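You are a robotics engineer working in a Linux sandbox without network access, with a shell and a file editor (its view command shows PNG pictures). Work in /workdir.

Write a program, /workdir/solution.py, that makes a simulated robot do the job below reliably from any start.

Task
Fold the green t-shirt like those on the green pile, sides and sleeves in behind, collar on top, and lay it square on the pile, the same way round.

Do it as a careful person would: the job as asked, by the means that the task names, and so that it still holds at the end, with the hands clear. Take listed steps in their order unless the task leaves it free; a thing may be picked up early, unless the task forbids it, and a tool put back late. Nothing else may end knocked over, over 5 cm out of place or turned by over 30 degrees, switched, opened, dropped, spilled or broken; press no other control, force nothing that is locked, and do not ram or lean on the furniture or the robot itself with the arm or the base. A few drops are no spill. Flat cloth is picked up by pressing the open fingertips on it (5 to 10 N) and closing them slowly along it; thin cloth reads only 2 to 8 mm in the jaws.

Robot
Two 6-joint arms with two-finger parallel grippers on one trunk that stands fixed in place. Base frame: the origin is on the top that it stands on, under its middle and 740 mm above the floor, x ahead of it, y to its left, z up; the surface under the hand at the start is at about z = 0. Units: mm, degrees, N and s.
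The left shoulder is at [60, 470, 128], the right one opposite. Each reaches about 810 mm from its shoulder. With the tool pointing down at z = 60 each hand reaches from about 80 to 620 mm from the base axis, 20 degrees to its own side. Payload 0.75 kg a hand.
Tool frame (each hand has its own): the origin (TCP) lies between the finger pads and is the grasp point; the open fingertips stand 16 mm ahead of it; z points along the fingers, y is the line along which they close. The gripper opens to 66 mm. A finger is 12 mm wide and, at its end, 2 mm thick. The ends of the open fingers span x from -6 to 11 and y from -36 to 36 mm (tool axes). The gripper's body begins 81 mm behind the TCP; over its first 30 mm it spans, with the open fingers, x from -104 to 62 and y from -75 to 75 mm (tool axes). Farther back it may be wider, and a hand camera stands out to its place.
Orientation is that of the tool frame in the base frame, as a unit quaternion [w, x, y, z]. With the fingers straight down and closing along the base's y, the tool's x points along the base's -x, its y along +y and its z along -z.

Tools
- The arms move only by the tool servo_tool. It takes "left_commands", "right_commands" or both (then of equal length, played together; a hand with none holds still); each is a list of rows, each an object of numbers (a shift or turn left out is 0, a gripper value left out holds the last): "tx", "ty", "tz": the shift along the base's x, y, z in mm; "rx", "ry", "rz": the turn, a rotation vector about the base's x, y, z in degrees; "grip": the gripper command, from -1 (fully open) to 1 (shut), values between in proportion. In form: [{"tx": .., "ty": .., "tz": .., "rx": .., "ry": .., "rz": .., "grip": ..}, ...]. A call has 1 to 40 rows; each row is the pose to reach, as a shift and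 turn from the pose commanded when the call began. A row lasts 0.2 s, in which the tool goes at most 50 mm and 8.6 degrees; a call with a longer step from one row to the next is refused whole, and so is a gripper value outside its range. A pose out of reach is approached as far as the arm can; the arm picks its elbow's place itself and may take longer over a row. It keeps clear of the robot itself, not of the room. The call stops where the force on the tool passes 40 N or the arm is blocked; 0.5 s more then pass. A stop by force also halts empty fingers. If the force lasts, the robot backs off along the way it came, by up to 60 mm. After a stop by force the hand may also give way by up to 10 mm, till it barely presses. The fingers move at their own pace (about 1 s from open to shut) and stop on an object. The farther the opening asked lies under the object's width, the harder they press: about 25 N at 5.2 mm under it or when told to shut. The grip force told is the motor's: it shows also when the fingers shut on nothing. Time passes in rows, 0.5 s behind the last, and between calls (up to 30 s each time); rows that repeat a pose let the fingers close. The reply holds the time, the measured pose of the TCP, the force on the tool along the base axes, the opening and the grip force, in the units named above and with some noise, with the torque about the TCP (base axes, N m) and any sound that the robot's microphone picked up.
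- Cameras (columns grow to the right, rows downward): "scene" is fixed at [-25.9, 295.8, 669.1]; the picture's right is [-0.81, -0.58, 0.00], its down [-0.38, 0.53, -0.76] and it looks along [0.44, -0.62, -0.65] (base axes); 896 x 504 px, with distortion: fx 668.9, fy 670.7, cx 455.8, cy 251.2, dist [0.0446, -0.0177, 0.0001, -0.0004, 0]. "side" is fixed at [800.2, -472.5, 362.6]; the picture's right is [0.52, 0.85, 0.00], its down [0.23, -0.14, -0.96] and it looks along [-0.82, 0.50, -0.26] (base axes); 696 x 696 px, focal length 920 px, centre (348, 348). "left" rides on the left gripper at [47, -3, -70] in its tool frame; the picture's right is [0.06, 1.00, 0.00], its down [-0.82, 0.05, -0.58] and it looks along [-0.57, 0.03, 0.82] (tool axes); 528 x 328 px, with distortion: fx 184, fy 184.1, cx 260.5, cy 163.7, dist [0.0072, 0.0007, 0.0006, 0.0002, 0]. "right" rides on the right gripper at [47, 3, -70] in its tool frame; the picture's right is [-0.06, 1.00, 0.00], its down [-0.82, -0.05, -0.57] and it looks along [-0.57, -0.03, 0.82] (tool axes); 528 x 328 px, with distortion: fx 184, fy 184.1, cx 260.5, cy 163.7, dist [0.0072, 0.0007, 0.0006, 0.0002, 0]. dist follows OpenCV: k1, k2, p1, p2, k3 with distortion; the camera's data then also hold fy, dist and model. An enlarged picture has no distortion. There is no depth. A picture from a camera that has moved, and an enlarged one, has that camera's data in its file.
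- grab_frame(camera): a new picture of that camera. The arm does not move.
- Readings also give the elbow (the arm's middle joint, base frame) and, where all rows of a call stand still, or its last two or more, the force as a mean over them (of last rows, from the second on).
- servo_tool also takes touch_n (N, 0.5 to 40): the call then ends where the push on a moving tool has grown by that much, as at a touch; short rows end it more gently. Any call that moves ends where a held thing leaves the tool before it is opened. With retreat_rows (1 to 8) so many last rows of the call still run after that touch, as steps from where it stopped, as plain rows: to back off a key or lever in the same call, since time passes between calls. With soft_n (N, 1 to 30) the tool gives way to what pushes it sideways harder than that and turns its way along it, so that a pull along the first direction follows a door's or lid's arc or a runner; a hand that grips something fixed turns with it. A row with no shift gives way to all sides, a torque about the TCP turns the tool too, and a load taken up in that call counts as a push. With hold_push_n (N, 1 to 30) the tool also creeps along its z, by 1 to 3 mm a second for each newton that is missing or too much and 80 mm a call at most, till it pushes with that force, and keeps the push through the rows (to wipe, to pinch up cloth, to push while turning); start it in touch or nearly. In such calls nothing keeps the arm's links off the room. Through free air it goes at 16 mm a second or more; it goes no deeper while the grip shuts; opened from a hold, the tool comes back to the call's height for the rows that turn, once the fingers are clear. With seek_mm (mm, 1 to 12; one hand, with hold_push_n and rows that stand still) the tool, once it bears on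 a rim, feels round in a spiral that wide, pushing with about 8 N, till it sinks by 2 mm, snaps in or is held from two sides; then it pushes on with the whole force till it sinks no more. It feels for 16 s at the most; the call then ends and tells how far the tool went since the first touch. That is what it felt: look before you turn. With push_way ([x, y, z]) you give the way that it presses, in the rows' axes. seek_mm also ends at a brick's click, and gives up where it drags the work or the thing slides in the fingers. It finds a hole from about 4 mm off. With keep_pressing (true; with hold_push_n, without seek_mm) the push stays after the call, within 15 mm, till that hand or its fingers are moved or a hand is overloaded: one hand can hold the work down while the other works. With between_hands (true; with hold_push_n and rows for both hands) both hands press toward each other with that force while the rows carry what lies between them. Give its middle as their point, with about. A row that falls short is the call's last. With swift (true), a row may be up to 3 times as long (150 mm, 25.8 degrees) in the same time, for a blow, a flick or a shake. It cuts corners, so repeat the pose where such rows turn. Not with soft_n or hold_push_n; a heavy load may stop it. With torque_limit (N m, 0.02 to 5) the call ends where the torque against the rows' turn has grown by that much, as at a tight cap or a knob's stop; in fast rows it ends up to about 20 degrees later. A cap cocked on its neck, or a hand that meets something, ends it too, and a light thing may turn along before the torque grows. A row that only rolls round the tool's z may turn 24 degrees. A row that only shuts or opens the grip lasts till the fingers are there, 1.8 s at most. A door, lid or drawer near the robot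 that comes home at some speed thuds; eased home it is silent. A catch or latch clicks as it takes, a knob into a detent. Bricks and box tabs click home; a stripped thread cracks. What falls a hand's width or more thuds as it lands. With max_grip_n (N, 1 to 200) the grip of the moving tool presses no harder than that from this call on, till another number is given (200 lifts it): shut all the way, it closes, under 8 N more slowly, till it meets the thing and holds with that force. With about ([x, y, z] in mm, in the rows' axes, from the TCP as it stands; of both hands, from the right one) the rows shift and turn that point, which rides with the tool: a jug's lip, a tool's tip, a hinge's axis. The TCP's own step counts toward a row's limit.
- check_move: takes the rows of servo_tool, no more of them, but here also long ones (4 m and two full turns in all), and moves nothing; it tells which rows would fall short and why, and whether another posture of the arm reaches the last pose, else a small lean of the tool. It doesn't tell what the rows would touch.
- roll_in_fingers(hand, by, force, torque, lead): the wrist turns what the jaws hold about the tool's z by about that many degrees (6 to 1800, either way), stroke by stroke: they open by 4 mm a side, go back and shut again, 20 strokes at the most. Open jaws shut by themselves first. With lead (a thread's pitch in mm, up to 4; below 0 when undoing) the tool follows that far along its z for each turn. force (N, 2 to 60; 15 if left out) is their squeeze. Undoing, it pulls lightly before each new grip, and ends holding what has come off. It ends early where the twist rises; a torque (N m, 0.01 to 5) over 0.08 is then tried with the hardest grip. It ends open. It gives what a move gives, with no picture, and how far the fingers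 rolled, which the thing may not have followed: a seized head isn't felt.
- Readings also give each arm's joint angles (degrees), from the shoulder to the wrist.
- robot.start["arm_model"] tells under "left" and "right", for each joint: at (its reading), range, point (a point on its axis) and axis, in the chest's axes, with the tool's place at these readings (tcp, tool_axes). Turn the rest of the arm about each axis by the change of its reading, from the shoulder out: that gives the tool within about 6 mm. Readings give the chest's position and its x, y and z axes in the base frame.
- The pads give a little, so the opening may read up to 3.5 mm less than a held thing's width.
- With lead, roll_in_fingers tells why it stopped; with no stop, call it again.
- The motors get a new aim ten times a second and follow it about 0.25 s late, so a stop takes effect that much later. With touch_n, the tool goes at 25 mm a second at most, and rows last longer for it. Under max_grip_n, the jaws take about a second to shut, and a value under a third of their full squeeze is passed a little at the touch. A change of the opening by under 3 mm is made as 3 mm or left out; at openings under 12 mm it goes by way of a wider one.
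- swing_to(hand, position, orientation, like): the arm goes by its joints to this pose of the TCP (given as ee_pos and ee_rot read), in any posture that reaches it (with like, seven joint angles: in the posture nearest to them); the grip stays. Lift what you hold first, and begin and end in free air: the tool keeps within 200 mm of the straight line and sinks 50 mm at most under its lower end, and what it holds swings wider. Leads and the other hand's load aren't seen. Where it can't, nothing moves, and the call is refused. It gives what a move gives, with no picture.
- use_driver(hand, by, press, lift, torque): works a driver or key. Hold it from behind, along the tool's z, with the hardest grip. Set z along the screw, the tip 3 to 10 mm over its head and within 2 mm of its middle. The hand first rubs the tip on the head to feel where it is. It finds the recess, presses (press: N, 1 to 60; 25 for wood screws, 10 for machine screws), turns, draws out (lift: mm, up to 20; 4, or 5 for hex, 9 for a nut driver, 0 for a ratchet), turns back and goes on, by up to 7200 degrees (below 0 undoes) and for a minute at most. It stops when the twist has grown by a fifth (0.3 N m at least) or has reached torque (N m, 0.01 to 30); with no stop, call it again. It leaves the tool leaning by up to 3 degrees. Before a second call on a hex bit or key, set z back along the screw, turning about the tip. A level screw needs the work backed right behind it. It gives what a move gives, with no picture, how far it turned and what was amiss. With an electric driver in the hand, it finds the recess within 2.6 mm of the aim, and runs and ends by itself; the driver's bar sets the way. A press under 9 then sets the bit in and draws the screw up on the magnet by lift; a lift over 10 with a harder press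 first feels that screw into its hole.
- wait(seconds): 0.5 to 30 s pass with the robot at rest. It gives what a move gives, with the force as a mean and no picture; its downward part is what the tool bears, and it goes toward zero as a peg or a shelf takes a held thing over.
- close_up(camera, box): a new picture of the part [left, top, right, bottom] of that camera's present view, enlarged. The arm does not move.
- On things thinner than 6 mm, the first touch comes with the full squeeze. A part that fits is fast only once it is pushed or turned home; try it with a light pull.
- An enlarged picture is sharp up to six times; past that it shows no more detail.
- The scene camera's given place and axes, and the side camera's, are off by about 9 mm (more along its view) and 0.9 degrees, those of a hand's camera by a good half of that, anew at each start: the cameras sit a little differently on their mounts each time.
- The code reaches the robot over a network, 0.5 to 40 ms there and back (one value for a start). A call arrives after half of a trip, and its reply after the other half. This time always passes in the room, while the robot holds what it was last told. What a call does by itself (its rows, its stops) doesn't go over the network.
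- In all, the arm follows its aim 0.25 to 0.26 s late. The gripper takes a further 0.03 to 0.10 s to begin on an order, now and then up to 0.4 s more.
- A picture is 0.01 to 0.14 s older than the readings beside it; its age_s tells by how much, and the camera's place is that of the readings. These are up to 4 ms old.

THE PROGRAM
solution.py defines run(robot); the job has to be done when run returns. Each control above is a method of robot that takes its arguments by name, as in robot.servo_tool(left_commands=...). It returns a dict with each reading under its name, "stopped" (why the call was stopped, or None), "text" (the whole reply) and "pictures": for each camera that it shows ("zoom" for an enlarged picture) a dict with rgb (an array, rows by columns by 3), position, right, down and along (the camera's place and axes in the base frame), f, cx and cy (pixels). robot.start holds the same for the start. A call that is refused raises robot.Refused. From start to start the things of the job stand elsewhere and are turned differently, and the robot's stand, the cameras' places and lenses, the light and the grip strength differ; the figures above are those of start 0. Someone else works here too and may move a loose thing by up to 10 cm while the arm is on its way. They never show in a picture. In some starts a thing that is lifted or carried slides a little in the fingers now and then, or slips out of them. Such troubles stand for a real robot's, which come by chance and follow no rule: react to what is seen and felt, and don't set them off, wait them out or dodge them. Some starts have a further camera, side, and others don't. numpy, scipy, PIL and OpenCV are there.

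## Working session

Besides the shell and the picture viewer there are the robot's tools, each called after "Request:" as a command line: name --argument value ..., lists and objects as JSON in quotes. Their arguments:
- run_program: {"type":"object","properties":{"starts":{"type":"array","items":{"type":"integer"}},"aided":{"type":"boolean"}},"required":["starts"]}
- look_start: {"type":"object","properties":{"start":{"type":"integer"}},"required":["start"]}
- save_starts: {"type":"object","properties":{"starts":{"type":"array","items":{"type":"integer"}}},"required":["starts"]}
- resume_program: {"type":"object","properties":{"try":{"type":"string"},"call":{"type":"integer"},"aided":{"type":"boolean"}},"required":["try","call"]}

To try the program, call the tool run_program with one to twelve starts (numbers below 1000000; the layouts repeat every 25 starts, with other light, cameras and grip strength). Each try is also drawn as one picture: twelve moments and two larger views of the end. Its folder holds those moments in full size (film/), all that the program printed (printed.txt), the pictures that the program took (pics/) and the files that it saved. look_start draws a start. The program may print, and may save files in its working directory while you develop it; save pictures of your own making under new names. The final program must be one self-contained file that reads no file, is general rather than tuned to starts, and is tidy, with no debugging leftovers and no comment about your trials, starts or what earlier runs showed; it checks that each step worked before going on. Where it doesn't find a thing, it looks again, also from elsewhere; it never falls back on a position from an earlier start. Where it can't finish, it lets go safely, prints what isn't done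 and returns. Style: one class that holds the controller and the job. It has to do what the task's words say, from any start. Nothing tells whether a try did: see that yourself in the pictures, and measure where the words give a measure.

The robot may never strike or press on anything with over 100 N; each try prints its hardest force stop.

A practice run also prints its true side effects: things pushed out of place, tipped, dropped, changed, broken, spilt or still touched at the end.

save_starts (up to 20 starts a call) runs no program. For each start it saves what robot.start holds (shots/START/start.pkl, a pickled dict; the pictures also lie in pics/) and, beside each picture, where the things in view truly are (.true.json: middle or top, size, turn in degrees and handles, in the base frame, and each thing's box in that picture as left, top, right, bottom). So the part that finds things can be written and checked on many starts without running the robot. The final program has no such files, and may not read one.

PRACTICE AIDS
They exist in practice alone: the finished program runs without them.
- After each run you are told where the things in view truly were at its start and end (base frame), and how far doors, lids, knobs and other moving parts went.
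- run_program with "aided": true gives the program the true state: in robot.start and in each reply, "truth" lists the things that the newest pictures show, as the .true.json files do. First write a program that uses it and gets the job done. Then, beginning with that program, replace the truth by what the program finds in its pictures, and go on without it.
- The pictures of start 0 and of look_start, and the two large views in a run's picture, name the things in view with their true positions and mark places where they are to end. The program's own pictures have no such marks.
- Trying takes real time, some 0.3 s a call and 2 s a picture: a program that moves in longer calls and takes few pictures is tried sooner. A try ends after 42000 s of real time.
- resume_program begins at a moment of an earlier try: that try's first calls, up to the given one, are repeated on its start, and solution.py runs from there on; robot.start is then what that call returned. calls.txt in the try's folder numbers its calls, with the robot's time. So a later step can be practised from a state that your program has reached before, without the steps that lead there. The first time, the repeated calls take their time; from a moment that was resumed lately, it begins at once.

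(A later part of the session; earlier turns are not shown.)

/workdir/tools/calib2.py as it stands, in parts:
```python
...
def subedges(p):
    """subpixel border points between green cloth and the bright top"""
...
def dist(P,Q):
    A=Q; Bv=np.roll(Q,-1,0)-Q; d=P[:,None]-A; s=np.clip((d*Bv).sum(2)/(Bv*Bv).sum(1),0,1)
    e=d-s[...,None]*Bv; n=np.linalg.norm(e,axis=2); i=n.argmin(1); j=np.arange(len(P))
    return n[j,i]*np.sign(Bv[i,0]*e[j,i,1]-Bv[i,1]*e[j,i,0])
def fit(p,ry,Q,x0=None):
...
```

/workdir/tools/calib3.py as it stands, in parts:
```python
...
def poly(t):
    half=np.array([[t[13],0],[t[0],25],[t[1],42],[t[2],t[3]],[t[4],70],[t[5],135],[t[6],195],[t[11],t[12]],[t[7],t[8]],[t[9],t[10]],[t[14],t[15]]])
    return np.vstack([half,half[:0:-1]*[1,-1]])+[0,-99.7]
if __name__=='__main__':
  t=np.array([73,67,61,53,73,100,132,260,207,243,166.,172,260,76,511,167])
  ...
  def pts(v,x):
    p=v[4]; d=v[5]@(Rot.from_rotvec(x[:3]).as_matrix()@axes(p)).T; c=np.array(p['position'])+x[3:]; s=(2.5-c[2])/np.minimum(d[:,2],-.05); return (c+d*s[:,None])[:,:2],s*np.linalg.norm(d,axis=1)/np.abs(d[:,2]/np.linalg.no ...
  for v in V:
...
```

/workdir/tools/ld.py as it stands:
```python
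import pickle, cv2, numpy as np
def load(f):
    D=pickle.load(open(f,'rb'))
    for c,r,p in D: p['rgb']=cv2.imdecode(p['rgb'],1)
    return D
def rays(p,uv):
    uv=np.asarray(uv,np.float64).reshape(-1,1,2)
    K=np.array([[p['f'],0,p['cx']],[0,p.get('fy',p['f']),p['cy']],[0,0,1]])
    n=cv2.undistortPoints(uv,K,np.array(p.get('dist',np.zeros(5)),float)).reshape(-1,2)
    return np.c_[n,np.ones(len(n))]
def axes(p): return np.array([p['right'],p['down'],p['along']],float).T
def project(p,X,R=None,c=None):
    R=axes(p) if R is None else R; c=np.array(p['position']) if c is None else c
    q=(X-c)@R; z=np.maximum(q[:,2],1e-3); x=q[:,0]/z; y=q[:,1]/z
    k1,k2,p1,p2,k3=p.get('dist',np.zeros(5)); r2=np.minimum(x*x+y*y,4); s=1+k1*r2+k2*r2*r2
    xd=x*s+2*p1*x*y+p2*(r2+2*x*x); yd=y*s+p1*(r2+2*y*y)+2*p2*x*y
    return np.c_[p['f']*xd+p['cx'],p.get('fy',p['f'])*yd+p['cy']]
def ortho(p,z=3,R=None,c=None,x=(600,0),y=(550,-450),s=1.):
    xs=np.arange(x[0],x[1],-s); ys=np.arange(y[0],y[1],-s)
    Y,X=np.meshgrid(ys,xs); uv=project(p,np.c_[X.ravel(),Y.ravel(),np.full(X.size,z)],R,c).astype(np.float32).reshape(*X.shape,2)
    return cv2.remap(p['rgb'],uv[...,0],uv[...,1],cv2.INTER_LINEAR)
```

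Request:
run_program --starts '[0,1,2,3,4,5]'

```text
start 0: the program ran to its end; ended at 86 s after 83 calls; force stops 0; side effects: none; picture: runs/006_start0/film.png
truly, at the start (base frame, mm): green t-shirt middle [279.0, -100.0, 2.0], its own corners (two of the hem, then the upper outer ends) [[510.0, 67.0, 2.0], [511.0, -266.0, 2.0], [164.0, -352.0, 3.0], [164.0, 153.0, 3.0]], the middle of its top edge [76.0, -100.0, 2.0], 100% lying open; folded green t-shirt middle [387.0, 282.0, 31.0], turned 80.0 degrees; folded green t-shirt middle [391.0, 295.0, 10.0], turned 77.0 degrees
truly, at the end (base frame, mm): green t-shirt middle [279.0, -100.0, 2.0], its own corners (two of the hem, then the upper outer ends) [[510.0, 67.0, 2.0], [511.0, -266.0, 2.0], [164.0, -352.0, 3.0], [164.0, 153.0, 3.0]], the middle of its top edge [76.0, -100.0, 2.0], 100% lying open; folded green t-shirt middle [387.0, 282.0, 31.0], turned 80.0 degrees; folded green t-shirt middle [391.0, 295.0, 10.0], turned 77.0 degrees

start 1: the program ran to its end; ended at 85 s after 83 calls; force stops 0; side effects: none; picture: runs/006_start1/film.png
truly, at the start (base frame, mm): green t-shirt middle [279.0, -100.0, 2.0], its own corners (two of the hem, then the upper outer ends) [[510.0, 67.0, 2.0], [511.0, -266.0, 2.0], [164.0, -352.0, 3.0], [164.0, 153.0, 3.0]], the middle of its top edge [76.0, -100.0, 2.0], 100% lying open; folded green t-shirt middle [374.0, 284.0, 31.0], turned 107.0 degrees; folded green t-shirt middle [372.0, 287.0, 10.0], turned 104.0 degrees
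truly, at the end (base frame, mm): green t-shirt middle [279.0, -100.0, 2.0], its own corners (two of the hem, then the upper outer ends) [[510.0, 67.0, 2.0], [511.0, -266.0, 2.0], [164.0, -352.0, 3.0], [164.0, 153.0, 3.0]], the middle of its top edge [76.0, -100.0, 2.0], 100% lying open; folded green t-shirt middle [374.0, 284.0, 31.0], turned 107.0 degrees; folded green t-shirt middle [372.0, 287.0, 10.0], turned 104.0 degrees

start 2: the program ran to its end; ended at 85 s after 83 calls; force stops 0; side effects: none; picture: runs/006_start2/film.png
truly, at the start (base frame, mm): green t-shirt middle [279.0, -100.0, 2.0], its own corners (two of the hem, then the upper outer ends) [[510.0, 67.0, 2.0], [510.0, -266.0, 2.0], [164.0, -352.0, 3.0], [164.0, 152.0, 3.0]], the middle of its top edge [76.0, -100.0, 2.0], 100% lying open; folded green t-shirt middle [247.0, 269.0, 31.0], turned 85.0 degrees; folded green t-shirt middle [249.0, 282.0, 10.0], turned 83.0 degrees
truly, at the end (base frame, mm): green t-shirt middle [279.0, -100.0, 2.0], its own corners (two of the hem, then the upper outer ends) [[510.0, 67.0, 2.0], [510.0, -266.0, 2.0], [164.0, -352.0, 3.0], [164.0, 152.0, 3.0]], the middle of its top edge [76.0, -100.0, 2.0], 100% lying open; folded green t-shirt middle [247.0, 269.0, 31.0], turned 85.0 degrees; folded green t-shirt middle [249.0, 282.0, 10.0], turned 83.0 degrees

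start 3: the program ran to its end; ended at 86 s after 83 calls; force stops 0; side effects: none; picture: runs/006_start3/film.png
truly, at the start (base frame, mm): green t-shirt middle [279.0, -100.0, 2.0], its own corners (two of the hem, then the upper outer ends) [[510.0, 67.0, 2.0], [511.0, -266.0, 2.0], [164.0, -352.0, 3.0], [164.0, 153.0, 3.0]], the middle of its top edge [76.0, -100.0, 2.0], 100% lying open; folded green t-shirt middle [350.0, 247.0, 31.0], turned 94.0 degrees; folded green t-shirt middle [348.0, 253.0, 10.0], turned 92.0 degrees
truly, at the end (base frame, mm): green t-shirt middle [279.0, -100.0, 2.0], its own corners (two of the hem, then the upper outer ends) [[510.0, 67.0, 2.0], [511.0, -266.0, 2.0], [164.0, -352.0, 3.0], [164.0, 153.0, 3.0]], the middle of its top edge [76.0, -100.0, 2.0], 100% lying open; folded green t-shirt middle [350.0, 247.0, 31.0], turned 94.0 degrees; folded green t-shirt middle [348.0, 253.0, 10.0], turned 92.0 degrees

start 4: the program ran to its end; ended at 85 s after 83 calls; force stops 0; side effects: none; picture: runs/006_start4/film.png
truly, at the start (base frame, mm): green t-shirt middle [279.0, -100.0, 2.0], its own corners (two of the hem, then the upper outer ends) [[510.0, 67.0, 2.0], [510.0, -266.0, 2.0], [164.0, -352.0, 3.0], [164.0, 152.0, 3.0]], the middle of its top edge [76.0, -100.0, 2.0], 100% lying open; folded green t-shirt middle [359.0, 368.0, 31.0], turned 90.0 degrees; folded green t-shirt middle [360.0, 377.0, 10.0], turned 88.0 degrees
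truly, at the end (base frame, mm): green t-shirt middle [279.0, -100.0, 2.0], its own corners (two of the hem, then the upper outer ends) [[510.0, 67.0, 2.0], [510.0, -266.0, 2.0], [164.0, -352.0, 3.0], [164.0, 152.0, 3.0]], the middle of its top edge [76.0, -100.0, 2.0], 100% lying open; folded green t-shirt middle [359.0, 368.0, 31.0], turned 90.0 degrees; folded green t-shirt middle [360.0, 377.0, 10.0], turned 88.0 degrees

start 5: the program ran to its end; ended at 84 s after 83 calls; force stops 0; side effects: none; picture: runs/006_start5/film.png
truly, at the start (base frame, mm): green t-shirt middle [279.0, -100.0, 2.0], its own corners (two of the hem, then the upper outer ends) [[510.0, 67.0, 2.0], [510.0, -266.0, 2.0], [164.0, -352.0, 3.0], [164.0, 152.0, 3.0]], the middle of its top edge [76.0, -100.0, 2.0], 100% lying open; folded green t-shirt middle [359.0, 378.0, 31.0], turned 93.0 degrees; folded green t-shirt middle [358.0, 385.0, 10.0], turned 91.0 degrees
truly, at the end (base frame, mm): green t-shirt middle [279.0, -100.0, 2.0], its own corners (two of the hem, then the upper outer ends) [[510.0, 67.0, 2.0], [510.0, -266.0, 2.0], [164.0, -352.0, 3.0], [164.0, 152.0, 3.0]], the middle of its top edge [76.0, -100.0, 2.0], 100% lying open; folded green t-shirt middle [359.0, 378.0, 31.0], turned 93.0 degrees; folded green t-shirt middle [358.0, 385.0, 10.0], turned 91.0 degrees
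```

```bash
ls /workdir/runs
```

```text
002_start1
004_start0
005_start0
005_start1
005_start2
005_start3
006_start0
006_start1
006_start2
006_start3
006_start4
006_start5
```

```bash
cd /workdir; cat > tools/calib4.py <<'E'
import sys; sys.path.insert(0,'tools')
from calib2 import *
from calib3 import poly
T=np.array([73.3,66.7,59.2,52.2,72.9,97.9,127.7,264.,204.2,247.2,166.1,170.1,262.7,76.,511.,165.8]); Q=poly(T)
def chain(M,q):
    R=np.eye(3); t=np.zeros(3); ax=[];pt=[]
    for i in (0,1,3,4,5,6):
        a=R@np.array(M['axis'][i]); a/=np.linalg.norm(a); p=R@np.array(M['point'][i])+t; ax.append(a); pt.append(p+[0,0,128])
        S=Rot.from_rotvec(a*np.radians(q[i]-M['at'][i])).as_matrix(); R=S@R; t=S@(t-p)+p
    return np.array(ax),np.array(pt),R@np.array(M['tcp'])+t+[0,0,128]
def pts(p,ry,x):
    d=ry@(Rot.from_rotvec(x[:3]).as_matrix()@axes(p)).T; c=np.array(p['position'])+x[3:]; s=(2.5-c[2])/np.minimum(d[:,2],-.05); return (c+d*s[:,None])[:,:2],s*np.linalg.norm(d,axis=1)/np.abs(d[:,2]/np.linalg.norm(d,axis=1))**.5/184
if __name__=='__main__':
  out={}
  for s in range(6):
    for i,(c,r,p) in enumerate(load(f'runs/006_start{s}/data.pkl')):
        if c=='scene': continue
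        ry=rays(p,subedges(p)); x,P,w,e=fit(p,ry,Q); k=np.abs(dist(pts(p,ry,x)[0],Q))<5; ry=ry[k]
        def f(x): P,w=pts(p,ry,x); return dist(P,Q)/w/.25/3
        so=least_squares(lambda x:np.r_[f(x),x[3:]/100],x,loss='soft_l1',x_scale=[.01]*3+[3]*3); x=so.x; H=so.jac.T@so.jac
        ax,pt,tcp=chain(p['model_'][c],r[c+'_joint angles'])
        out.setdefault((s,c),[]).append((x,H,ax,pt,np.array(p['position']),axes(p),np.array(r[c+'_ee_pos']),r[c+'_joint angles']))
        if s==2: print(i,c,np.degrees(x[:3]),x[3:],'sd',np.sqrt(np.diag(np.linalg.inv(H)))[3:],len(ry),round(e,2),tcp-r[c+'_ee_pos'],r[c+'_joint angles'])
  pickle.dump(out,open('tools/fits4.pkl','wb'))
E
python3 tools/calib4.py
cat > tools/calib5.py <<'E'
import pickle, numpy as np
np.set_printoptions(precision=1,suppress=True,linewidth=170)
F=pickle.load(open('/workdir/tools/fits4.pkl','rb'))
def design(v,at,mode):
    x,H,ax,pt,c,Rc,tcp,q=v
    J=np.array([np.r_[a,np.cross(a,at-p)] for a,p in zip(ax,pt)]).T
    cols=[J]; sd=[np.radians(2)]*6
    cols.append(np.block([[Rc,np.zeros((3,3))],[np.zeros((3,3)),Rc]])); sd+=[np.radians(.5)]*3+[3]*3
    if mode>=1:
        ms=[((pt[1]+pt[2])/2,.8,1),((pt[2]+pt[4])/2,.9,2),((pt[4]*.6+tcp*.4),.9,5)]
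        tau=np.array([sum(m*9.8*np.dot(ax[j],np.cross(p-pt[j],[0,0,-1]))/1000 for p,m,l in ms if l>=j) for j in range(6)])
        cols.append((J*tau)[:,1:5]); sd+=[np.radians(.3),np.radians(.5),np.radians(2),np.radians(2)]
    return np.hstack(cols),np.array(sd)
if __name__=='__main__':
 for mode in (0,1):
  for key,V in F.items():
    A=[];W=[]
    for v in V:
        D,sd=design(v,v[4],mode); J=D[:,:6]; C=np.linalg.inv(v[1])+J@J.T*np.radians(.15)**2; A.append(D); W.append(np.linalg.inv(C))
    N=np.diag(sd**-2.)+sum(a.T@w@a for a,w in zip(A,W)); z=np.linalg.solve(N,sum(a.T@w@v[0] for a,w,v in zip(A,W,V)))
    R=np.array([v[0]-a@z for a,v in zip(A,V)]); chi=[r@w@r for r,w in zip(R,W)]
    g=[]
    for v,r in zip(V,R):
        d=v[5][:,2]*.8-v[5][:,1]*.25; X=d*(-v[4][2]/d[2]); e=r[3:]+np.cross(r[:3],X); g.append(np.linalg.norm(e[:2]-d[:2]/d[2]*e[2]))
    print(mode,key,'dq',np.degrees(z[:6]),'sag',np.degrees(z[12:])*10,'res',np.degrees(np.median(abs(R[:,:3]),0)),np.median(abs(R[:,3:]),0),'ground',np.percentile(g,[50,85]),'chi',round(np.median(chi),1))
E
python3 tools/calib5.py
```

```text
Traceback (most recent call last):
  File "/workdir/tools/calib4.py", line 21, in <module>
    ax,pt,tcp=chain(p['model_'][c],r[c+'_joint angles'])
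                                   ~^^^^^^^^^^^^^^^^^^^
KeyError: 'left_joint angles'
Traceback (most recent call last):
  File "/workdir/tools/calib5.py", line 3, in <module>
    F=pickle.load(open('/workdir/tools/fits4.pkl','rb'))
                  ~~~~^^^^^^^^^^^^^^^^^^^^^^^^^^^^^^^^^
FileNotFoundError: [Errno 2] No such file or directory: '/workdir/tools/fits4.pkl'
```

```bash
cd /workdir; python3 - <<'E'
import pickle
D=pickle.load(open('runs/006_start0/data.pkl','rb'))
print(D[1][1]); print({k:v for k,v in D[1][2].items() if k not in('rgb','model_')})
D=pickle.load(open('runs/005_start0/data.pkl','rb'))
print(D[3][1].keys())
E
```

```text
{'stopped': None, 'taken': ''}
{'position': array([ 84. ,  -2.1, 366.8]), 'right': array([-0.0592,  0.9982,  0.0082]), 'down': array([0.8113, 0.0433, 0.583 ]), 'along': array([ 0.5816,  0.0412, -0.8124]), 'f': 184.0, 'cx': 260.5, 'cy': 163.7, 'fy': 184.1, 'dist': array([0.0072, 0.0007, 0.0006, 0.0002, 0.    ]), 'model': 'radial', 'age_s': 0.028}
dict_keys(['stopped', 'taken', 'truth'])
```

```bash
cd /workdir; python3 - <<'E'
s=open('tools/calib4.py').read()
a=s.index('def chain'); b=s.index('def pts')
s=s[:a]+'''def chain(h,tcp,Rt):
    S=np.array([60,470 if h=='left' else -470,128.]); W=tcp-200*Rt[:,2]; d=W-S; D=np.linalg.norm(d); u=d/D
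    n=np.cross([0,0,1],d); n/=np.linalg.norm(n); a=(305.9**2-300**2+D*D)/2/D; E=S+u*a+np.cross(u,n)*np.sqrt(max(305.9**2-a*a,0))
    f=(W-E)/np.linalg.norm(W-E); w=np.cross(f,Rt[:,2]); w/=np.linalg.norm(w)
    return np.array([[0,0,1],n,n,f,w,Rt[:,2]]),np.array([S,S,E,W,W,W])
def toolpose(s,c,p):
    st=pickle.load(open(f'shots/{s}/start.pkl','rb')); q=st[c+'_ee_rot']; R0=Rot.from_quat([*q[1:],q[0]]).as_matrix(); p0=st['pictures'][c]
    Rm=R0.T@axes(p0); tm=R0.T@(np.array(p0['position'])-st[c+'_ee_pos']); Rt=axes(p)@Rm.T
    return np.array(p['position'])-Rt@tm,Rt
'''+s[b:]
s=s.replace("ax,pt,tcp=chain(p['model_'][c],r[c+'_joint angles'])","tcp,Rt=toolpose(s,c,p); ax,pt=chain(c,tcp,Rt)")
s=s.replace("np.array(r[c+'_ee_pos']),r[c+'_joint angles'])","tcp,None)").replace(",tcp-r[c+'_ee_pos'],r[c+'_joint angles']",",tcp")
open('tools/calib4.py','w').write(s)
E
python3 tools/calib4.py; python3 tools/calib5.py
```

```text
1 left [ 3.  -2.8  2.5] [ 13.2  -1.2 -22. ] sd [0.7 2.3 1.1] 250 0.27 [131.4  -3.  298.5]
2 left [ 3.  -2.9  0.3] [ 16.4  -3.5 -18.3] sd [0.3 0.6 0.3] 357 0.35 [125.5  52.7 175.1]
3 left [ 3.4 -2.4  1.1] [ 14.6  -4.9 -15.5] sd [1.  0.9 1.4] 216 0.2 [150.4 198.3 301.9]
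4 left [ 3.9 -1.5  1.6] [ -1.3  -7.7 -13. ] sd [1.3 0.6 1. ] 240 0.2 [298.5 151.1 303.2]
5 left [ 3.6 -2.   0.4] [  0.5  -6.7 -14.6] sd [0.4 0.2 0.2] 379 0.39 [299.8  52.1 160.2]
6 left [ 3.6 -0.2  3.5] [ -5.7   5.7 -14.2] sd [0.8 0.5 0.9] 213 0.18 [428.5 116.9 248.7]
7 left [ 3.9 -0.5  0.4] [ -2.6  -3.2 -18.9] sd [0.4 0.3 0.3] 321 0.16 [419.2   3.  147. ]
8 left [ -5.5 -24.8 -17.9] [-45.8 -68.9   2.9] sd [0.1 0.  0. ] 464 0.01 [297.8 245.6 204.6]
9 left [ 3.7 -2.1  1.7] [  6.   -8.3 -17. ] sd [1.2 0.9 1.1] 169 0.21 [300.2  51.8 248.3]
10 left [ 3.9 -1.7  1.8] [ 12.4  -6.  -19.7] sd [1.3 1.3 0.9] 223 0.14 [301.2  -0.3 249.1]
11 left [ 4.3 -1.2  0.7] [  9.7   3.  -24.7] sd [1.3 1.  0.2] 250 0.17 [301.4 -30.5 188.5]
12 left [ 3.2 -2.3  0.6] [ 14.4   2.6 -22. ] sd [0.7 0.9 0.4] 254 0.31 [197.3 -58.4 143.5]
13 left [-42.8 -60.3  28.4] [ -40.9 -115.  -349.3] sd [0.4 0.4 0.1] 418 41.04 [200.  245.4 301. ]
14 left [ 3.3 -1.1  2.6] [  2.  -59.7  18.1] sd [ 57.1 114.7  92.8] 31 0.69 [297.8 423.5 301.1]
15 right [3.  3.7 1.9] [-10.3  -1.4  -0.4] sd [0.8 1.4 0.7] 274 0.21 [ 131.3 -101.3  297.8]
16 right [ 3.3  4.  -0.1] [-10.1   1.1   0.3] sd [0.4 0.7 0.5] 310 0.26 [ 126.4 -198.6  182.6]
17 right [3.8 3.4 2. ] [-10.1   1.4  -0.5] sd [0.8 1.3 1. ] 234 0.23 [ 150.5 -279.5  297.1]
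18 right [2.3 1.  2. ] [-6.4 16.6  0.1] sd [2.5 2.8 1.1] 207 0.53 [ 298.3 -300.4  301.7]
19 right [ 4.6  1.8 -0.4] [-8.4  0.4 -4.9] sd [0.5 0.2 0.2] 357 0.17 [ 300.7 -250.1  164.2]
20 right [-0.  -1.7  1.1] [-12.3  23.6   6. ] sd [4.5 1.3 2.7] 151 0.93 [ 445.4 -300.9  243.8]
21 right [4.2 1.3 1.4] [ 1.7 -4.  -1.7] sd [0.3 0.7 0.3] 379 0.14 [ 480.8 -102.9  196.6]
22 right [-3.7  0.   1.5] [15.4 41.9 25.6] sd [2.7 0.7 1. ] 205 0.78 [ 299.1 -395.8  207.4]
23 right [4.5 2.1 0.9] [-10.8   2.3  -1.9] sd [1.8 1.2 0.7] 218 0.14 [ 298.9 -202.8  246.2]
24 right [4.4 2.  1. ] [-7.5  1.6  2.5] sd [0.8 1.9 0.3] 252 0.14 [ 300.8 -101.8  249.5]
25 right [ 4.3  1.8 -0. ] [-3.2  1.8  4.7] sd [1.  1.1 0.2] 253 0.16 [ 297.4 -125.2  197.5]
26 right [ 3.7  2.6 -1. ] [-4.2  0.9  3.1] sd [0.4 0.6 0.2] 308 0.32 [201.6 -64.1 136.8]
27 right [4.3 2.9 1.8] [-9.4  1.9 -0.2] sd [0.9 1.2 0.8] 290 0.21 [ 198.6 -247.   296.7]
0 (0, 'left') dq [ 1.2 -0.3  0.4 -3.   0.6  2.4] sag [] res [0.1 0.1 0.1] [1.6 0.5 0.5] ground [1.2 2.5] chi 2.9
0 (0, 'right') dq [ 1.1  1.  -0.7 -2.5  1.1 -1.4] sag [] res [0.1 0.2 0.1] [1.3 1.  1.1] ground [1.3 2.1] chi 5.1
0 (1, 'left') dq [ 0.8 -0.5  0.8 -2.3 -0.5 -1.3] sag [] res [0.1 0.1 0.1] [1.4 0.5 0.6] ground [0.9 1.7] chi 2.0
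0 (1, 'right') dq [-0.8 -0.3  0.6  1.7 -0.1  0. ] sag [] res [0.1 0.1 0.1] [1.  0.7 0.6] ground [0.8 1.2] chi 2.5
0 (2, 'left') dq [ -6.  -24.    1.5   8.5  10.2  -3.1] sag [] res [15.7 11.2  2.5] [38.4 49.6 52.8] ground [ 66.9 104.2] chi 12342.9
0 (2, 'right') dq [ 0.2 -1.8  0.9  3.7 -1.4 -0.6] sag [] res [0.6 0.3 0.3] [1.8 1.7 3.2] ground [3.7 6. ] chi 18.8
0 (3, 'left') dq [-6.3  5.7 -2.4  2.5  0.5 -3.3] sag [] res [4.5 1.5 2.3] [49.1 57.9 19.2] ground [67.4 82.6] chi 4299.1
0 (3, 'right') dq [-1.  -0.5  0.5  2.5 -0.1 -1.1] sag [] res [0.1 0.1 0.1] [1.  0.8 0.5] ground [1.1 1.7] chi 3.1
0 (4, 'left') dq [ 1.2  0.1 -0.4 -1.5  2.1  4.3] sag [] res [0.1 0.1 0.1] [1.8 0.9 1. ] ground [2.  3.2] chi 7.4
0 (4, 'right') dq [ 1.1  0.3  0.3 -2.1 -0.9 -0.8] sag [] res [0.1 0.2 0.1] [1.3 0.5 0.4] ground [0.7 1.9] chi 3.8
0 (5, 'left') dq [-0.7 -0.   0.1  1.  -1.3 -0.5] sag [] res [0.1 0.1 0.1] [1.3 0.8 0.7] ground [1.  1.5] chi 3.1
0 (5, 'right') dq [ 1.1  0.5 -0.6 -2.1 -0.1 -2.4] sag [] res [0.2 0.2 0.1] [1.3 0.8 0.3] ground [1.1 1.8] chi 4.5
1 (0, 'left') dq [ 1.2 -0.3  1.  -2.9  0.6  2.4] sag [-0.  -1.5 -5.4  6.7] res [0.1 0.1 0.1] [1.6 0.5 0.6] ground [1.  2.5] chi 2.9
1 (0, 'right') dq [ 1.1  1.1  0.4 -2.5  1.2 -1.4] sag [-0.4 -3.1 -2.4  5.3] res [0.1 0.1 0.1] [1.2 1.  1. ] ground [1.2 2.2] chi 5.0
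1 (1, 'left') dq [ 0.8 -0.5  0.8 -2.3 -0.5 -1.3] sag [ 0.  -0.2 -3.   3.9] res [0.1 0.1 0.1] [1.4 0.5 0.6] ground [0.7 1.8] chi 1.8
1 (1, 'right') dq [-0.8 -0.4  0.3  1.7 -0.1  0. ] sag [ 0.1  0.7 -4.3 -1.8] res [0.1 0.1 0.1] [0.9 0.7 0.6] ground [0.7 1.1] chi 2.2
1 (2, 'left') dq [ -5.4 -25.8  89.    7.2   2.5  -2.8] sag [   1.6 -223.5  296.  1119.8] res [13.7 11.   3.2] [42.  43.4 71.4] ground [68.  92.8] chi 10731.1
1 (2, 'right') dq [ 0.1 -2.9  1.3  4.1 -1.2 -0.6] sag [ 1.9 -1.5 97.6 12.9] res [0.4 0.5 0.2] [1.7 2.6 1.3] ground [2.5 7. ] chi 14.9
1 (3, 'left') dq [-6.1 26.4 12.4  1.6 -0.  -3. ] sag [-28.6 -39.9 307.4  81.9] res [4.  0.9 2.4] [49.9 51.9 23.3] ground [76.7 89.2] chi 4282.6
1 (3, 'right') dq [-1.  -0.7  0.1  2.5 -0.1 -1.1] sag [0.4 1.1 2.9 0.4] res [0.2 0.1 0.1] [1.  0.8 0.5] ground [1.2 1.5] chi 3.1
1 (4, 'left') dq [ 1.2  0.5  0.5 -1.4  2.   4.3] sag [-0.5 -2.3 -9.6 10.7] res [0.2 0.1 0.1] [1.7 1.3 0.5] ground [1.7 3.7] chi 7.7
1 (4, 'right') dq [ 1.1  0.4  0.3 -2.1 -0.9 -0.8] sag [-0.2 -0.  -4.7  3.7] res [0.1 0.2 0.1] [1.2 0.6 0.5] ground [0.7 1.9] chi 3.8
1 (5, 'left') dq [-0.7 -0.1  0.2  1.  -1.3 -0.5] sag [ 0.1 -0.3  2.2  7.6] res [0.1 0.1 0.1] [1.3 0.8 0.7] ground [0.8 1.7] chi 3.1
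1 (5, 'right') dq [ 1.1  0.5  0.  -2.1 -0.  -2.4] sag [-0.  -2.  11.2 13. ] res [0.1 0.2 0.1] [1.3 0.8 0.4] ground [1.4 2.2] chi 4.4
```

```bash
cd /workdir; mkdir -p src; cat > src/core.py <<'E'
import cv2
import numpy as np
from scipy.ndimage import map_coordinates
from scipy.spatial.transform import Rotation

HANDS = ("left", "right")
UP = np.array([0.0, 0.0, 1.0])
TIP = 16.0            # fingertips ahead of the TCP
OPENING = 66.0
CLOTH_Z = 2.5         # height at which the border of flat cloth is seen

# Half the outline of a t-shirt, (along from its middle toward the hem, across), as a first guess for the fit:
# neck line, shoulder, the cuff's two ends, armpit, hem corner.
TEE = np.array([[-209, 0], [-212, 25], [-218, 42], [-226, 52], [-212, 70], [-187, 135], [-157, 195],
                [-115, 263], [-21, 204], [-38, 166], [226, 166]], float)
NECK, CUFF_TOP, CUFF_LOW, ARMPIT, HEM = 3, 7, 8, 9, 10

# Expected size of an arm's errors: six joint zeros, then the turn and shift of its camera on the mount.
ARM_SPREAD = np.r_[np.radians([1.5, 1.5, 1.5, 2.5, 2.0, 2.5]), np.radians([0.5] * 3), [3.0] * 3]


class ShirtFolder:
    class Failed(Exception):
        """A step could not be done."""

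    def __init__(self, robot):
        self.robot = robot
        self.state = robot.start
        self.links, self.mount, self.errors, self.aim, self.yaw = {}, {}, {}, {}, {}
        for hand in HANDS:
            model = robot.start["arm_model"][hand]
            points = np.array(model["point"] + [model["tcp"]], float) + robot.start["chest position"]
            shoulder, elbow, wrist, tcp = points[[1, 3, 5, 7]]
            self.links[hand] = shoulder, *np.linalg.norm([elbow - shoulder, wrist - elbow, tcp - wrist], axis=1)
            self.aim[hand] = self.reading(hand)
            self.mount[hand] = np.linalg.inv(self.aim[hand]) @ self.given_pose(robot.start["pictures"][hand])
            self.errors[hand] = np.zeros(12)
            self.yaw[hand] = 0.0

    # ------------------------------------------------------------------ geometry

    @staticmethod
    def frame(rotation, position):
        pose = np.eye(4)
        pose[:3, :3], pose[:3, 3] = rotation, position
        return pose

    @staticmethod
    def turn(vector):
        return cv2.Rodrigues(np.asarray(vector, float))[0]

    @staticmethod
    def way(degrees):
        return np.array([np.cos(np.radians(degrees)), np.sin(np.radians(degrees))])

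    @staticmethod
    def heading(vector):
        return np.degrees(np.arctan2(vector[1], vector[0]))

    def pose_of(self, place):
        """A place is (x, y, z of the fingertips, yaw, lean of the tips toward x, toward y)."""
        rotation = (self.turn(np.radians([place[5], -place[4], 0])) @ self.turn(UP * np.radians(place[3]))
                    @ np.diag([-1.0, 1.0, -1.0]))
        return self.frame(rotation, place[:3] - TIP * rotation[:, 2])

    def place_of(self, pose, near_yaw):
        fingers = pose[:3, 2]
        lean = fingers[:2] / max(np.hypot(*fingers[:2]), 1e-9) * np.degrees(np.arccos(np.clip(-fingers[2], -1, 1)))
        yaw = self.heading(self.turn(np.radians([-lean[1], lean[0], 0])) @ -pose[:3, 0])
        return np.r_[pose[:3, 3] + TIP * fingers, near_yaw + (yaw - near_yaw + 180) % 360 - 180, lean]

    def joints(self, hand, pose):
        """The six joint axes, and a point on each, with the tool at this pose."""
        shoulder, upper, fore, tool = self.links[hand]
        wrist = pose[:3, 3] - tool * pose[:3, 2]
        span = np.linalg.norm(wrist - shoulder)
        out = (wrist - shoulder) / span
        pitch = np.array([-out[1], out[0], 0]) / np.hypot(*out[:2])
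        along = (upper ** 2 - fore ** 2 + span ** 2) / (2 * span)
        elbow = shoulder + out * along + np.cross(out, pitch) * np.sqrt(max(upper ** 2 - along ** 2, 0))
        forearm = (wrist - elbow) / np.linalg.norm(wrist - elbow)
        bend = np.cross(forearm, pose[:3, 2])
        axes = UP, pitch, pitch, forearm, bend / np.linalg.norm(bend), pose[:3, 2]
        return axes, (shoulder, shoulder, elbow, wrist, wrist, wrist)

    def true_pose(self, hand, pose, errors=None, joints=None):
        """Where the tool is when the motors read this pose."""
        errors = self.errors[hand] if errors is None else errors
        change = np.eye(4)
        for axis, point, angle in zip(*(joints or self.joints(hand, pose)), errors):
            rotation = self.turn(axis * angle)
            change = change @ self.frame(rotation, point - rotation @ point)
        return change @ pose

    def motor_pose(self, hand, place):
        """What the motors must read for the fingertips to be at this place."""
        wanted = pose = self.pose_of(place)
        for _ in range(3):
            pose = pose @ np.linalg.inv(self.true_pose(hand, pose)) @ wanted
        return pose

    def reading(self, hand):
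        w, x, y, z = self.state[hand + "_ee_rot"]
        return self.frame(Rotation.from_quat([x, y, z, w]).as_matrix(), self.state[hand + "_ee_pos"])

    def where(self, hand):
        return self.place_of(self.true_pose(hand, self.reading(hand)), self.yaw[hand])

    def spare_reach(self, hand, place):
        shoulder, upper, fore, tool = self.links[hand]
        pose = self.motor_pose(hand, place)
        return upper + fore - np.linalg.norm(pose[:3, 3] - tool * pose[:3, 2] - shoulder)

    # ------------------------------------------------------------------ motion

    def rows_through(self, starts, legs, speed):
        """Places row by row for hands that go through their waypoints in step."""
        rows = {hand: [] for hand in legs}
        last = dict(starts)
        for index in range(max(map(len, legs.values()))):
            goals = {hand: np.asarray(way[min(index, len(way) - 1)], float) for hand, way in legs.items()}
            steps = [goals[hand] - last[hand] for hand in legs]
            count = max(1, *(int(np.ceil(max(np.linalg.norm(s[:3]) / speed, np.linalg.norm(s[3:]) / 7.8)))
                             for s in steps))
            for hand, step in zip(legs, steps):
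                rows[hand] += [last[hand] + step * (k + 1) / count for k in range(count)]
            last = goals
        return rows

    def play(self, rows, grips=None, **options):
        """Send rows of places, with openings in mm, as shifts from the pose last aimed at."""
        for first in range(0, len(next(iter(rows.values()))), 40):
            commands = {}
            for hand, places in rows.items():
                base, commands[hand + "_commands"] = self.aim[hand], []
                for index, place in enumerate(places[first:first + 40], first):
                    pose = self.motor_pose(hand, place)
                    twist = Rotation.from_matrix(pose[:3, :3] @ base[:3, :3].T).as_rotvec(degrees=True)
                    row = dict(zip(("tx", "ty", "tz", "rx", "ry", "rz"),
                                   map(float, (*(pose[:3, 3] - base[:3, 3]), *twist))))
                    if grips and hand in grips:
                        opening = np.broadcast_to(grips[hand], len(places))[index]
                        row["grip"] = float(np.clip(1 - 2 * opening / OPENING, -1, 1))
                    commands[hand + "_commands"].append(row)
                self.aim[hand], self.yaw[hand] = pose, place[3]
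            self.state = self.robot.servo_tool(**commands, **options)
            if self.state["stopped"]:
                for hand in rows:
                    self.aim[hand] = self.reading(hand)
                return False
        return True

    def move(self, legs, speed=44.0, grips=None, free=True, **options):
        """Go through waypoints. A free hand starts from where it is, which takes out what it lagged behind."""
        starts = {}
        for hand in legs:
            if free:
                self.aim[hand] = self.reading(hand)
            starts[hand] = self.place_of(self.true_pose(hand, self.aim[hand]), self.yaw[hand])
        return self.play(self.rows_through(starts, legs, speed), grips, **options)

    # ------------------------------------------------------------------ pictures

    def given_pose(self, picture):
        left, _, right = np.linalg.svd(np.array([picture["right"], picture["down"], picture["along"]], float).T)
        return self.frame(left @ right, picture["position"])

    def look(self, hand):
        picture = self.robot.grab_frame(camera=hand)["pictures"][hand]
        return self.view_of(hand, picture)

    def view_of(self, hand, picture):
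        view = dict(picture, hand=hand, tool=self.given_pose(picture) @ np.linalg.inv(self.mount[hand]))
        view["joints"] = self.joints(hand, view["tool"])
        view["lens"] = (np.array([[picture["f"], 0, picture["cx"]], [0, picture.get("fy", picture["f"]), picture["cy"]],
                                  [0, 0, 1.0]]), np.array(picture.get("dist", np.zeros(5)), float))
        return view

    def camera_pose(self, view, errors=None):
        hand = view["hand"]
        errors = self.errors[hand] if errors is None else errors
        return (self.true_pose(hand, view["tool"], errors, view["joints"]) @ self.mount[hand]
                @ self.frame(self.turn(errors[6:9]), errors[9:]))

    @staticmethod
    def rays(view, pixels):
        flat = cv2.undistortPoints(np.asarray(pixels, float).reshape(-1, 1, 2), *view["lens"]).reshape(-1, 2)
        return np.c_[flat, np.ones(len(flat))]

    @staticmethod
    def on_level(camera, rays, height):
        ways = rays @ camera[:3, :3].T
        return camera[:2, 3] + ways[:, :2] * ((height - camera[2, 3]) / np.minimum(ways[:, 2], -0.02))[:, None]

    def pixels_of(self, view, points):
        camera = self.camera_pose(view)
        local = (points - camera[:3, 3]) @ camera[:3, :3]
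        x, y = (local[..., k] / np.maximum(local[..., 2], 1.0) for k in (0, 1))
        matrix, (k1, k2, p1, p2, _) = view["lens"]
        square = np.minimum(x * x + y * y, 5.0)
        scale = 1 + k1 * square + k2 * square ** 2
        x, y = (x * scale + 2 * p1 * x * y + p2 * (square + 2 * x * x),
                y * scale + 2 * p2 * x * y + p1 * (square + 2 * y * y))
        return (matrix[0, 0] * x + matrix[0, 2]).astype(np.float32), (matrix[1, 1] * y + matrix[1, 2]).astype(np.float32)

    @staticmethod
    def is_green(rgb):
        smooth = cv2.GaussianBlur(rgb.astype(np.float32), (0, 0), 0.7)
        return (smooth[..., 1] - smooth[..., ::2].max(axis=2)) / (smooth[..., 1] + 12) > 0.16

    def border(self, view):
        """Rays to the border between green cloth and the light top, and to points just outside it."""
        green = self.is_green(view["rgb"]).astype(np.uint8)
        contours = [c[:, 0] for c in cv2.findContours(green, cv2.RETR_EXTERNAL, cv2.CHAIN_APPROX_NONE)[0]
                    if cv2.contourArea(c) > 200]
        if not contours:
            return np.zeros((0, 3)), np.zeros((0, 3))
        points = np.vstack(contours)[::3]
        points = points[(points > 4).all(axis=1) & (points < np.array(green.shape[::-1]) - 5).all(axis=1)]
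        slope = np.dstack(np.gradient(cv2.GaussianBlur(green.astype(np.float32), (0, 0), 1.5))[::-1])
        outward = -slope[points[:, 1], points[:, 0]]
        outward /= np.linalg.norm(outward, axis=1, keepdims=True) + 1e-9
        offsets = np.arange(-3, 4.01, 0.5)
        samples = points[:, None] + outward[:, None] * offsets[:, None]
        profile = map_coordinates(view["rgb"][..., ::2].sum(axis=2, dtype=float), samples.T[::-1], order=1).T
        dark, light = profile[:, :2].mean(axis=1), profile[:, -2:].mean(axis=1)
        share = np.clip((light[:, None] - profile) / (light - dark + 1e-6)[:, None], 0, 1)
        points = points + outward * (offsets[0] - 0.25 + 0.5 * share.sum(axis=1))[:, None]
        clear = (light > dark + 60) & (light > 140)
        if not clear.any():
            return np.zeros((0, 3)), np.zeros((0, 3))
        return self.rays(view, points[clear]), self.rays(view, (points + outward[:, ::-1] * [-1, 1])[clear])

    def plan_view(self, view, grid, height):
        """The picture redrawn on a grid of table points, and for each: 1 cloth, -1 bare, 0 hidden."""
        columns, rows = self.pixels_of(view, np.dstack([grid, np.full(grid.shape[:2], height)]))
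        light = cv2.erode(cv2.blur(view["rgb"], (3, 3)).min(axis=2), np.ones((2, 2))) > 62
        kind = np.where(self.is_green(view["rgb"]), 1.0, -1.0 * light).astype(np.float32)
        return cv2.remap(view["rgb"], columns, rows, cv2.INTER_LINEAR), cv2.remap(kind, columns, rows, cv2.INTER_LINEAR)

    def grid(self, middle, heading, half_length, half_width, step):
        """Table points in rows along the heading and columns to its left."""
        along, across = np.meshgrid(np.arange(-half_length, half_length + 0.1, step),
                                    np.arange(-half_width, half_width + 0.1, step), indexing="ij")
        return middle + along[..., None] * self.way(heading) + across[..., None] * self.way(heading + 90)

    # ------------------------------------------------------------------ the open shirt and the arms' errors

    def outline(self, shirt):
        """A shirt is (x, y, heading from neck to hem, its half outline); this gives its corners, anticlockwise."""
        half = shirt[3:].reshape(-1, 2)
        whole = np.vstack([half[:0:-1], half * [1, -1]])
        return shirt[:2] + whole @ np.array([self.way(shirt[2]), self.way(shirt[2] + 90)])

    def match_shirt(self, view):
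        """The rough place of the open shirt in one picture, or None."""
        step, reach = 6.0, 372.0
        grid = self.grid(np.array([300.0, 0.0]), 0, 600, 840, step)
        kind = self.plan_view(view, grid, CLOTH_Z)[1]
        best = 0.35, None
        for heading in range(-180, 180, 5):
            corners = np.int32((self.outline(np.r_[0, 0, heading, TEE.ravel()])[:, ::-1] + reach) / step + 0.5)
            inside = cv2.fillPoly(np.zeros((int(2 * reach / step) + 1,) * 2, np.float32), [corners], 1.0)
            score = cv2.matchTemplate(kind, 2 * inside - cv2.dilate(inside, np.ones((9, 9))), cv2.TM_CCORR)
            row, column = np.unravel_index(score.argmax(), score.shape)
            if score.max() / inside.sum() > best[0]:
                best = score.max() / inside.sum(), np.r_[grid[row, column] + reach, heading, TEE.ravel()]
        return best[1]

    def nearest_sides(self, view, errors, corners):
        """For each border point of a view: the side of the outline that it faces alike, and how far off it is."""
        camera = self.camera_pose(view, errors)
        points, ahead = (self.on_level(camera, rays, CLOTH_Z) for rays in view["border"])
        tangents = (points - ahead) / np.linalg.norm(ahead - points, axis=1, keepdims=True)
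        sides = np.roll(corners, -1, axis=0) - corners
        lengths = np.linalg.norm(sides, axis=1)
        offsets = points[:, None] - corners
        share = np.clip((offsets * sides).sum(axis=2) / lengths ** 2, 0, 1)
        gaps = np.linalg.norm(offsets - share[..., None] * sides, axis=2)
        gaps[tangents @ (sides / lengths[:, None]).T < 0.75] = 1e3
        pixel = np.linalg.norm(np.c_[points - camera[:2, 3], np.full(len(points), camera[2, 3])], axis=1) / view["f"]
        return gaps.argmin(axis=1), gaps.min(axis=1), pixel

    def adjust(self, views, shirt, gates, fit_arms=True):
        """Fit the shirt's outline and both arms' errors to the borders in all views."""
        guess = np.r_[shirt[:3], TEE.ravel(), np.zeros(24)]
        shape_spread = np.full(TEE.shape, 8.0)
        shape_spread[0, 1] = 0.01
        spread = np.r_[200, 200, 30, shape_spread.ravel(), ARM_SPREAD, ARM_SPREAD]
        values = np.r_[shirt, self.errors["left"], self.errors["right"]]
        own = {"left": slice(len(shirt), len(shirt) + 12), "right": slice(len(shirt) + 12, None)}
        free = np.arange(len(values) if fit_arms else 3)
        for gate in gates:
            normal, pull = np.diag(spread ** -2.0), (guess - values) / spread ** 2
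            nudges = np.diag(spread * 1e-4)
            outlines = [self.outline((values + nudge)[:len(shirt)]) for nudge in nudges[:len(shirt)]]
            corners = self.outline(values[:len(shirt)])
            for view in views:
                part = own[view["hand"]]
                side, gap, pixel = self.nearest_sides(view, values[part], corners)
                near = gap < gate
                view["fit"] = np.mean(gap < 3) if len(gap) else 0.0, int(np.sum(gap < 3))
                side, pixel, rays = side[near], pixel[near], view["border"][0][near]

                def misfit(corners, points):
                    run, off = (np.roll(corners, -1, axis=0) - corners)[side], points - corners[side]
                    return (run[:, 0] * off[:, 1] - run[:, 1] * off[:, 0]) / np.linalg.norm(run, axis=1)

                points = self.on_level(self.camera_pose(view, values[part]), rays, CLOTH_Z)
                now = misfit(corners, points)
                slopes = np.zeros((len(now), len(values)))
                for k, other in enumerate(outlines):
                    slopes[:, k] = (misfit(other, points) - now) / nudges[k, k]
                for k in range(len(values))[part]:
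                    camera = self.camera_pose(view, (values + nudges[k])[part])
                    slopes[:, k] = (misfit(corners, self.on_level(camera, rays, CLOTH_Z)) - now) / nudges[k, k]
                weight = 1 / (9 * (1 + (0.5 * pixel) ** 2 + (gate / 6) ** 2) * (1 + (3 * now / gate) ** 2))
                normal += slopes.T * weight @ slopes
                pull -= slopes.T @ (weight * now)
            values[free] += np.linalg.solve(normal[np.ix_(free, free)], pull[free])
        for hand in HANDS:
            self.errors[hand] = values[own[hand]]
        return values[:len(shirt)]
E
cat > tools/t_cal.py <<'E'
import sys,time; sys.path[:0]=['tools','src']
from ld import load; import pickle, numpy as np, cv2
from core import *
np.set_printoptions(precision=1,suppress=True,linewidth=170)
class R: pass
for s in range(6):
    r=R(); r.start=pickle.load(open(f'shots/{s}/start.pkl','rb')); D=load(f'runs/006_start{s}/data.pkl'); ref=None
    for sel in (list(range(1,14))+list(range(15,28)),[15,19,21,25,1,5,7,11],[15,19,21,1,5,7]):
        f=ShirtFolder(r); t=time.time(); V=[]; sh=None
        sel=sorted(sel,key=lambda i:i not in(15,1))
        for i in sel:
            v=f.view_of(D[i][0],D[i][2]); v['border']=f.border(v); V.append(v)
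            if sh is None: sh=f.match_shirt(v)
            sh=f.adjust(V,sh,(60,40,25,12) if len(V)<10 else (20,))
        sh=f.adjust(V,sh,(8,5,5))
        tp=np.array([f.true_pose(h,f.pose_of(np.array(p,float)))[:3,3]-np.array(p[:3])-[0,0,16] for h,p in (('left',[200,130,0,0,0,0]),('left',[480,-30,0,-90,0,-25]),('left',[480,330,40,90,0,0]),('right',[200,-330,0,0,0,0]),('right',[480,-170,0,90,0,0]))])
        if ref is None: ref=tp; print(s,'tcp err',tp.ravel())
        else: print('    diff',(tp-ref).ravel())
        print('    ',len(sel),f.outline(sh)[[0,3,17,20]].ravel(),[round(float(v['fit'][0]),1) for v in V][:8],round(time.time()-t,1))
E
python3 tools/t_cal.py
```

```text
0 tcp err [-2.8  0.4 -0.3 -0.3  8.1 -0.2 -2.3 -1.8 -0.4 -0.  -4.3 -1.2 -2.3 -2.9 -4.3]
     26 [ 508.    63.8  166.8  161.5  168.1 -365.6  508.9 -266.1] [0.9, 1.0, 1.0, 0.7, 0.7, 1.0, 0.7, 1.0] 1.6
    diff [ 0.3 -0.8  0.2  0.  -0.5  0.   0.7 -0.3  0.2  1.4  0.5  1.8  1.3 -0.7  3. ]
     8 [ 508.9   64.1  167.1  162.3  169.5 -368.5  510.5 -267.2] [1.0, 0.9, 0.7, 0.7, 1.0, 1.0, 1.0, 0.7] 0.6
    diff [ 1.3 -4.7  1.2  0.  -2.2  0.6  3.6 -2.   1.3  1.5  0.   2.1  1.4 -1.4  3.9]
     6 [ 508.8   66.1  163.2  159.9  173.5 -374.4  515.3 -267.3] [1.0, 0.9, 0.7, 0.7, 1.0, 1.0] 0.4
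1 tcp err [-1.7 -0.  -1.   1.8  7.1 -0.3 -0.9 -1.5 -1.1 -3.  -0.4 -0.9 -1.4 -1.3 -1.1]
     26 [ 509.9   64.9  169.2  162.7  169.6 -362.7  510.2 -264.3] [1.0, 0.9, 0.9, 0.7, 0.7, 0.9, 0.7, 1.0] 1.6
    diff [ 0.4 -0.   1.3  0.6  0.2  2.3  0.2  0.3  1.6  1.  -0.2  1.7  1.7 -2.   3.8]
     8 [ 510.2   64.9  170.2  162.3  171.8 -364.6  511.3 -265.1] [0.9, 1.0, 0.7, 0.8, 1.0, 1.0, 1.0, 0.7] 0.6
    diff [-0.4 -0.9  2.3 -1.1 -1.   3.5 -0.  -0.9  2.7  1.1  1.3  2.9  0.5  0.6  5.2]
     6 [ 508.2   64.9  168.2  163.   169.6 -364.4  509.1 -264.6] [0.9, 1.0, 0.8, 0.8, 1.0, 1.0] 0.4
2 tcp err [  4.9  10.4  -3.8  -0.8  18.6 -14.1  -4.   11.5  -4.6  -1.7  10.9   0.2  -0.6  11.5  -0.3]
     26 [ 507.5   74.5  166.1  167.8  173.6 -357.8  512.2 -254.7] [0.7, 0.7, 0.8, 0.5, 0.6, 1.0, 0.1, 1.0] 1.6
    diff [ 0.9 -2.6 -0.4 -0.  -0.9 -1.7  2.2 -0.9 -0.5  1.   0.3  0.8  1.  -0.7  0.9]
     8 [ 508.6   73.8  166.8  168.5  174.6 -360.9  513.4 -256.1] [0.7, 0.7, 0.8, 0.9, 1.0, 0.9, 1.0, 0.6] 0.6
    diff [ 1.  -4.4 -0.8 -0.9 -2.2 -3.1  3.3 -2.2 -1.1  1.5  0.6  1.9  1.3 -0.9  2.9]
     6 [ 510.    75.2  164.7  168.2  175.2 -364.6  516.6 -258.1] [0.7, 0.7, 0.8, 0.9, 0.9, 1.0] 0.4
3 tcp err [ 2.  -2.  -2.7 -1.9  4.5 -9.   3.   0.  -3.3 -1.1  3.7  0.9 -0.4  2.1  0.4]
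     26 [ 512.1   68.1  170.6  166.4  170.2 -361.1  511.9 -263.2] [0.8, 0.9, 0.9, 0.6, 0.6, 1.0, 0.5, 0.9] 1.6
    diff [ 0.2 -2.2 -0.6 -0.7 -1.2 -1.8  1.5 -1.3 -0.8 -0.7 -1.2 -1.   0.1 -1.7 -1.6]
     8 [ 512.6   68.1  169.1  167.   169.8 -364.8  513.  -265.1] [0.9, 0.8, 0.7, 0.8, 1.0, 0.9, 0.9, 0.6] 0.6
    diff [-0.8 -4.9  0.4 -3.6 -3.9 -1.3  2.2 -4.1  0.3 -0.4  0.3  1.1 -1.1  0.8  2. ]
     6 [ 511.7   69.7  164.6  166.9  167.6 -367.4  513.6 -266.3] [0.9, 0.8, 0.7, 0.8, 0.9, 0.9] 0.4
4 tcp err [-1.5  5.6  0.8 -2.5 12.6 -1.5 -5.4  2.9  0.9  0.4 -0.5 -2.4 -1.7  3.4 -4.9]
     26 [ 506.7   67.5  164.   162.5  169.6 -364.6  510.2 -262.4] [0.9, 0.9, 0.8, 0.6, 1.0, 1.0, 0.8, 1.0] 1.6
    diff [-0.2  0.6 -1.3  0.4  0.1 -1.6 -0.3  0.1 -1.6  0.9  0.4  1.7  0.9 -0.5  3.1]
     8 [ 505.8   68.3  164.   161.9  172.  -366.4  510.9 -262.5] [0.9, 0.9, 0.8, 0.8, 1.0, 1.0, 1.0, 0.9] 0.6
    diff [ 1.1 -2.2 -0.2  1.3 -0.5 -0.5  2.2 -0.5 -0.3  0.5 -0.6  0.9  1.1 -1.8  2.2]
     6 [ 504.4   70.2  161.   159.2  177.5 -370.6  514.7 -260.4] [0.9, 0.9, 0.8, 0.8, 1.0, 1.0] 0.4
5 tcp err [ 0.2 -4.9 -0.2 -0.2  1.6 -1.7  3.7 -3.5 -0.2  2.8  0.  -0.3  0.6  2.  -1.4]
     26 [ 511.6   64.7  170.3  162.9  170.3 -364.8  511.5 -266.7] [0.9, 1.0, 1.0, 0.5, 1.0, 0.9, 0.9, 1.0] 1.6
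    diff [ 0.6 -2.   0.7  0.4 -0.8  0.7  1.6 -0.7  0.8  0.4 -1.2 -0.8  1.7 -3.1 -1.9]
     8 [ 511.8   63.3  169.7  161.2  171.1 -367.9  512.7 -268.1] [1.0, 0.9, 0.8, 0.9, 1.0, 0.9, 1.0, 0.8] 0.6
    diff [ 0.2 -3.1  2.5 -0.8 -1.7  3.1  1.7 -1.8  2.8  0.5  0.1  0.4  0.5 -0.9 -0. ]
     6 [ 509.9   63.6  168.   162.   169.7 -368.3  510.9 -267.8] [1.0, 0.9, 0.8, 0.9, 0.9, 1.0] 0.4
```

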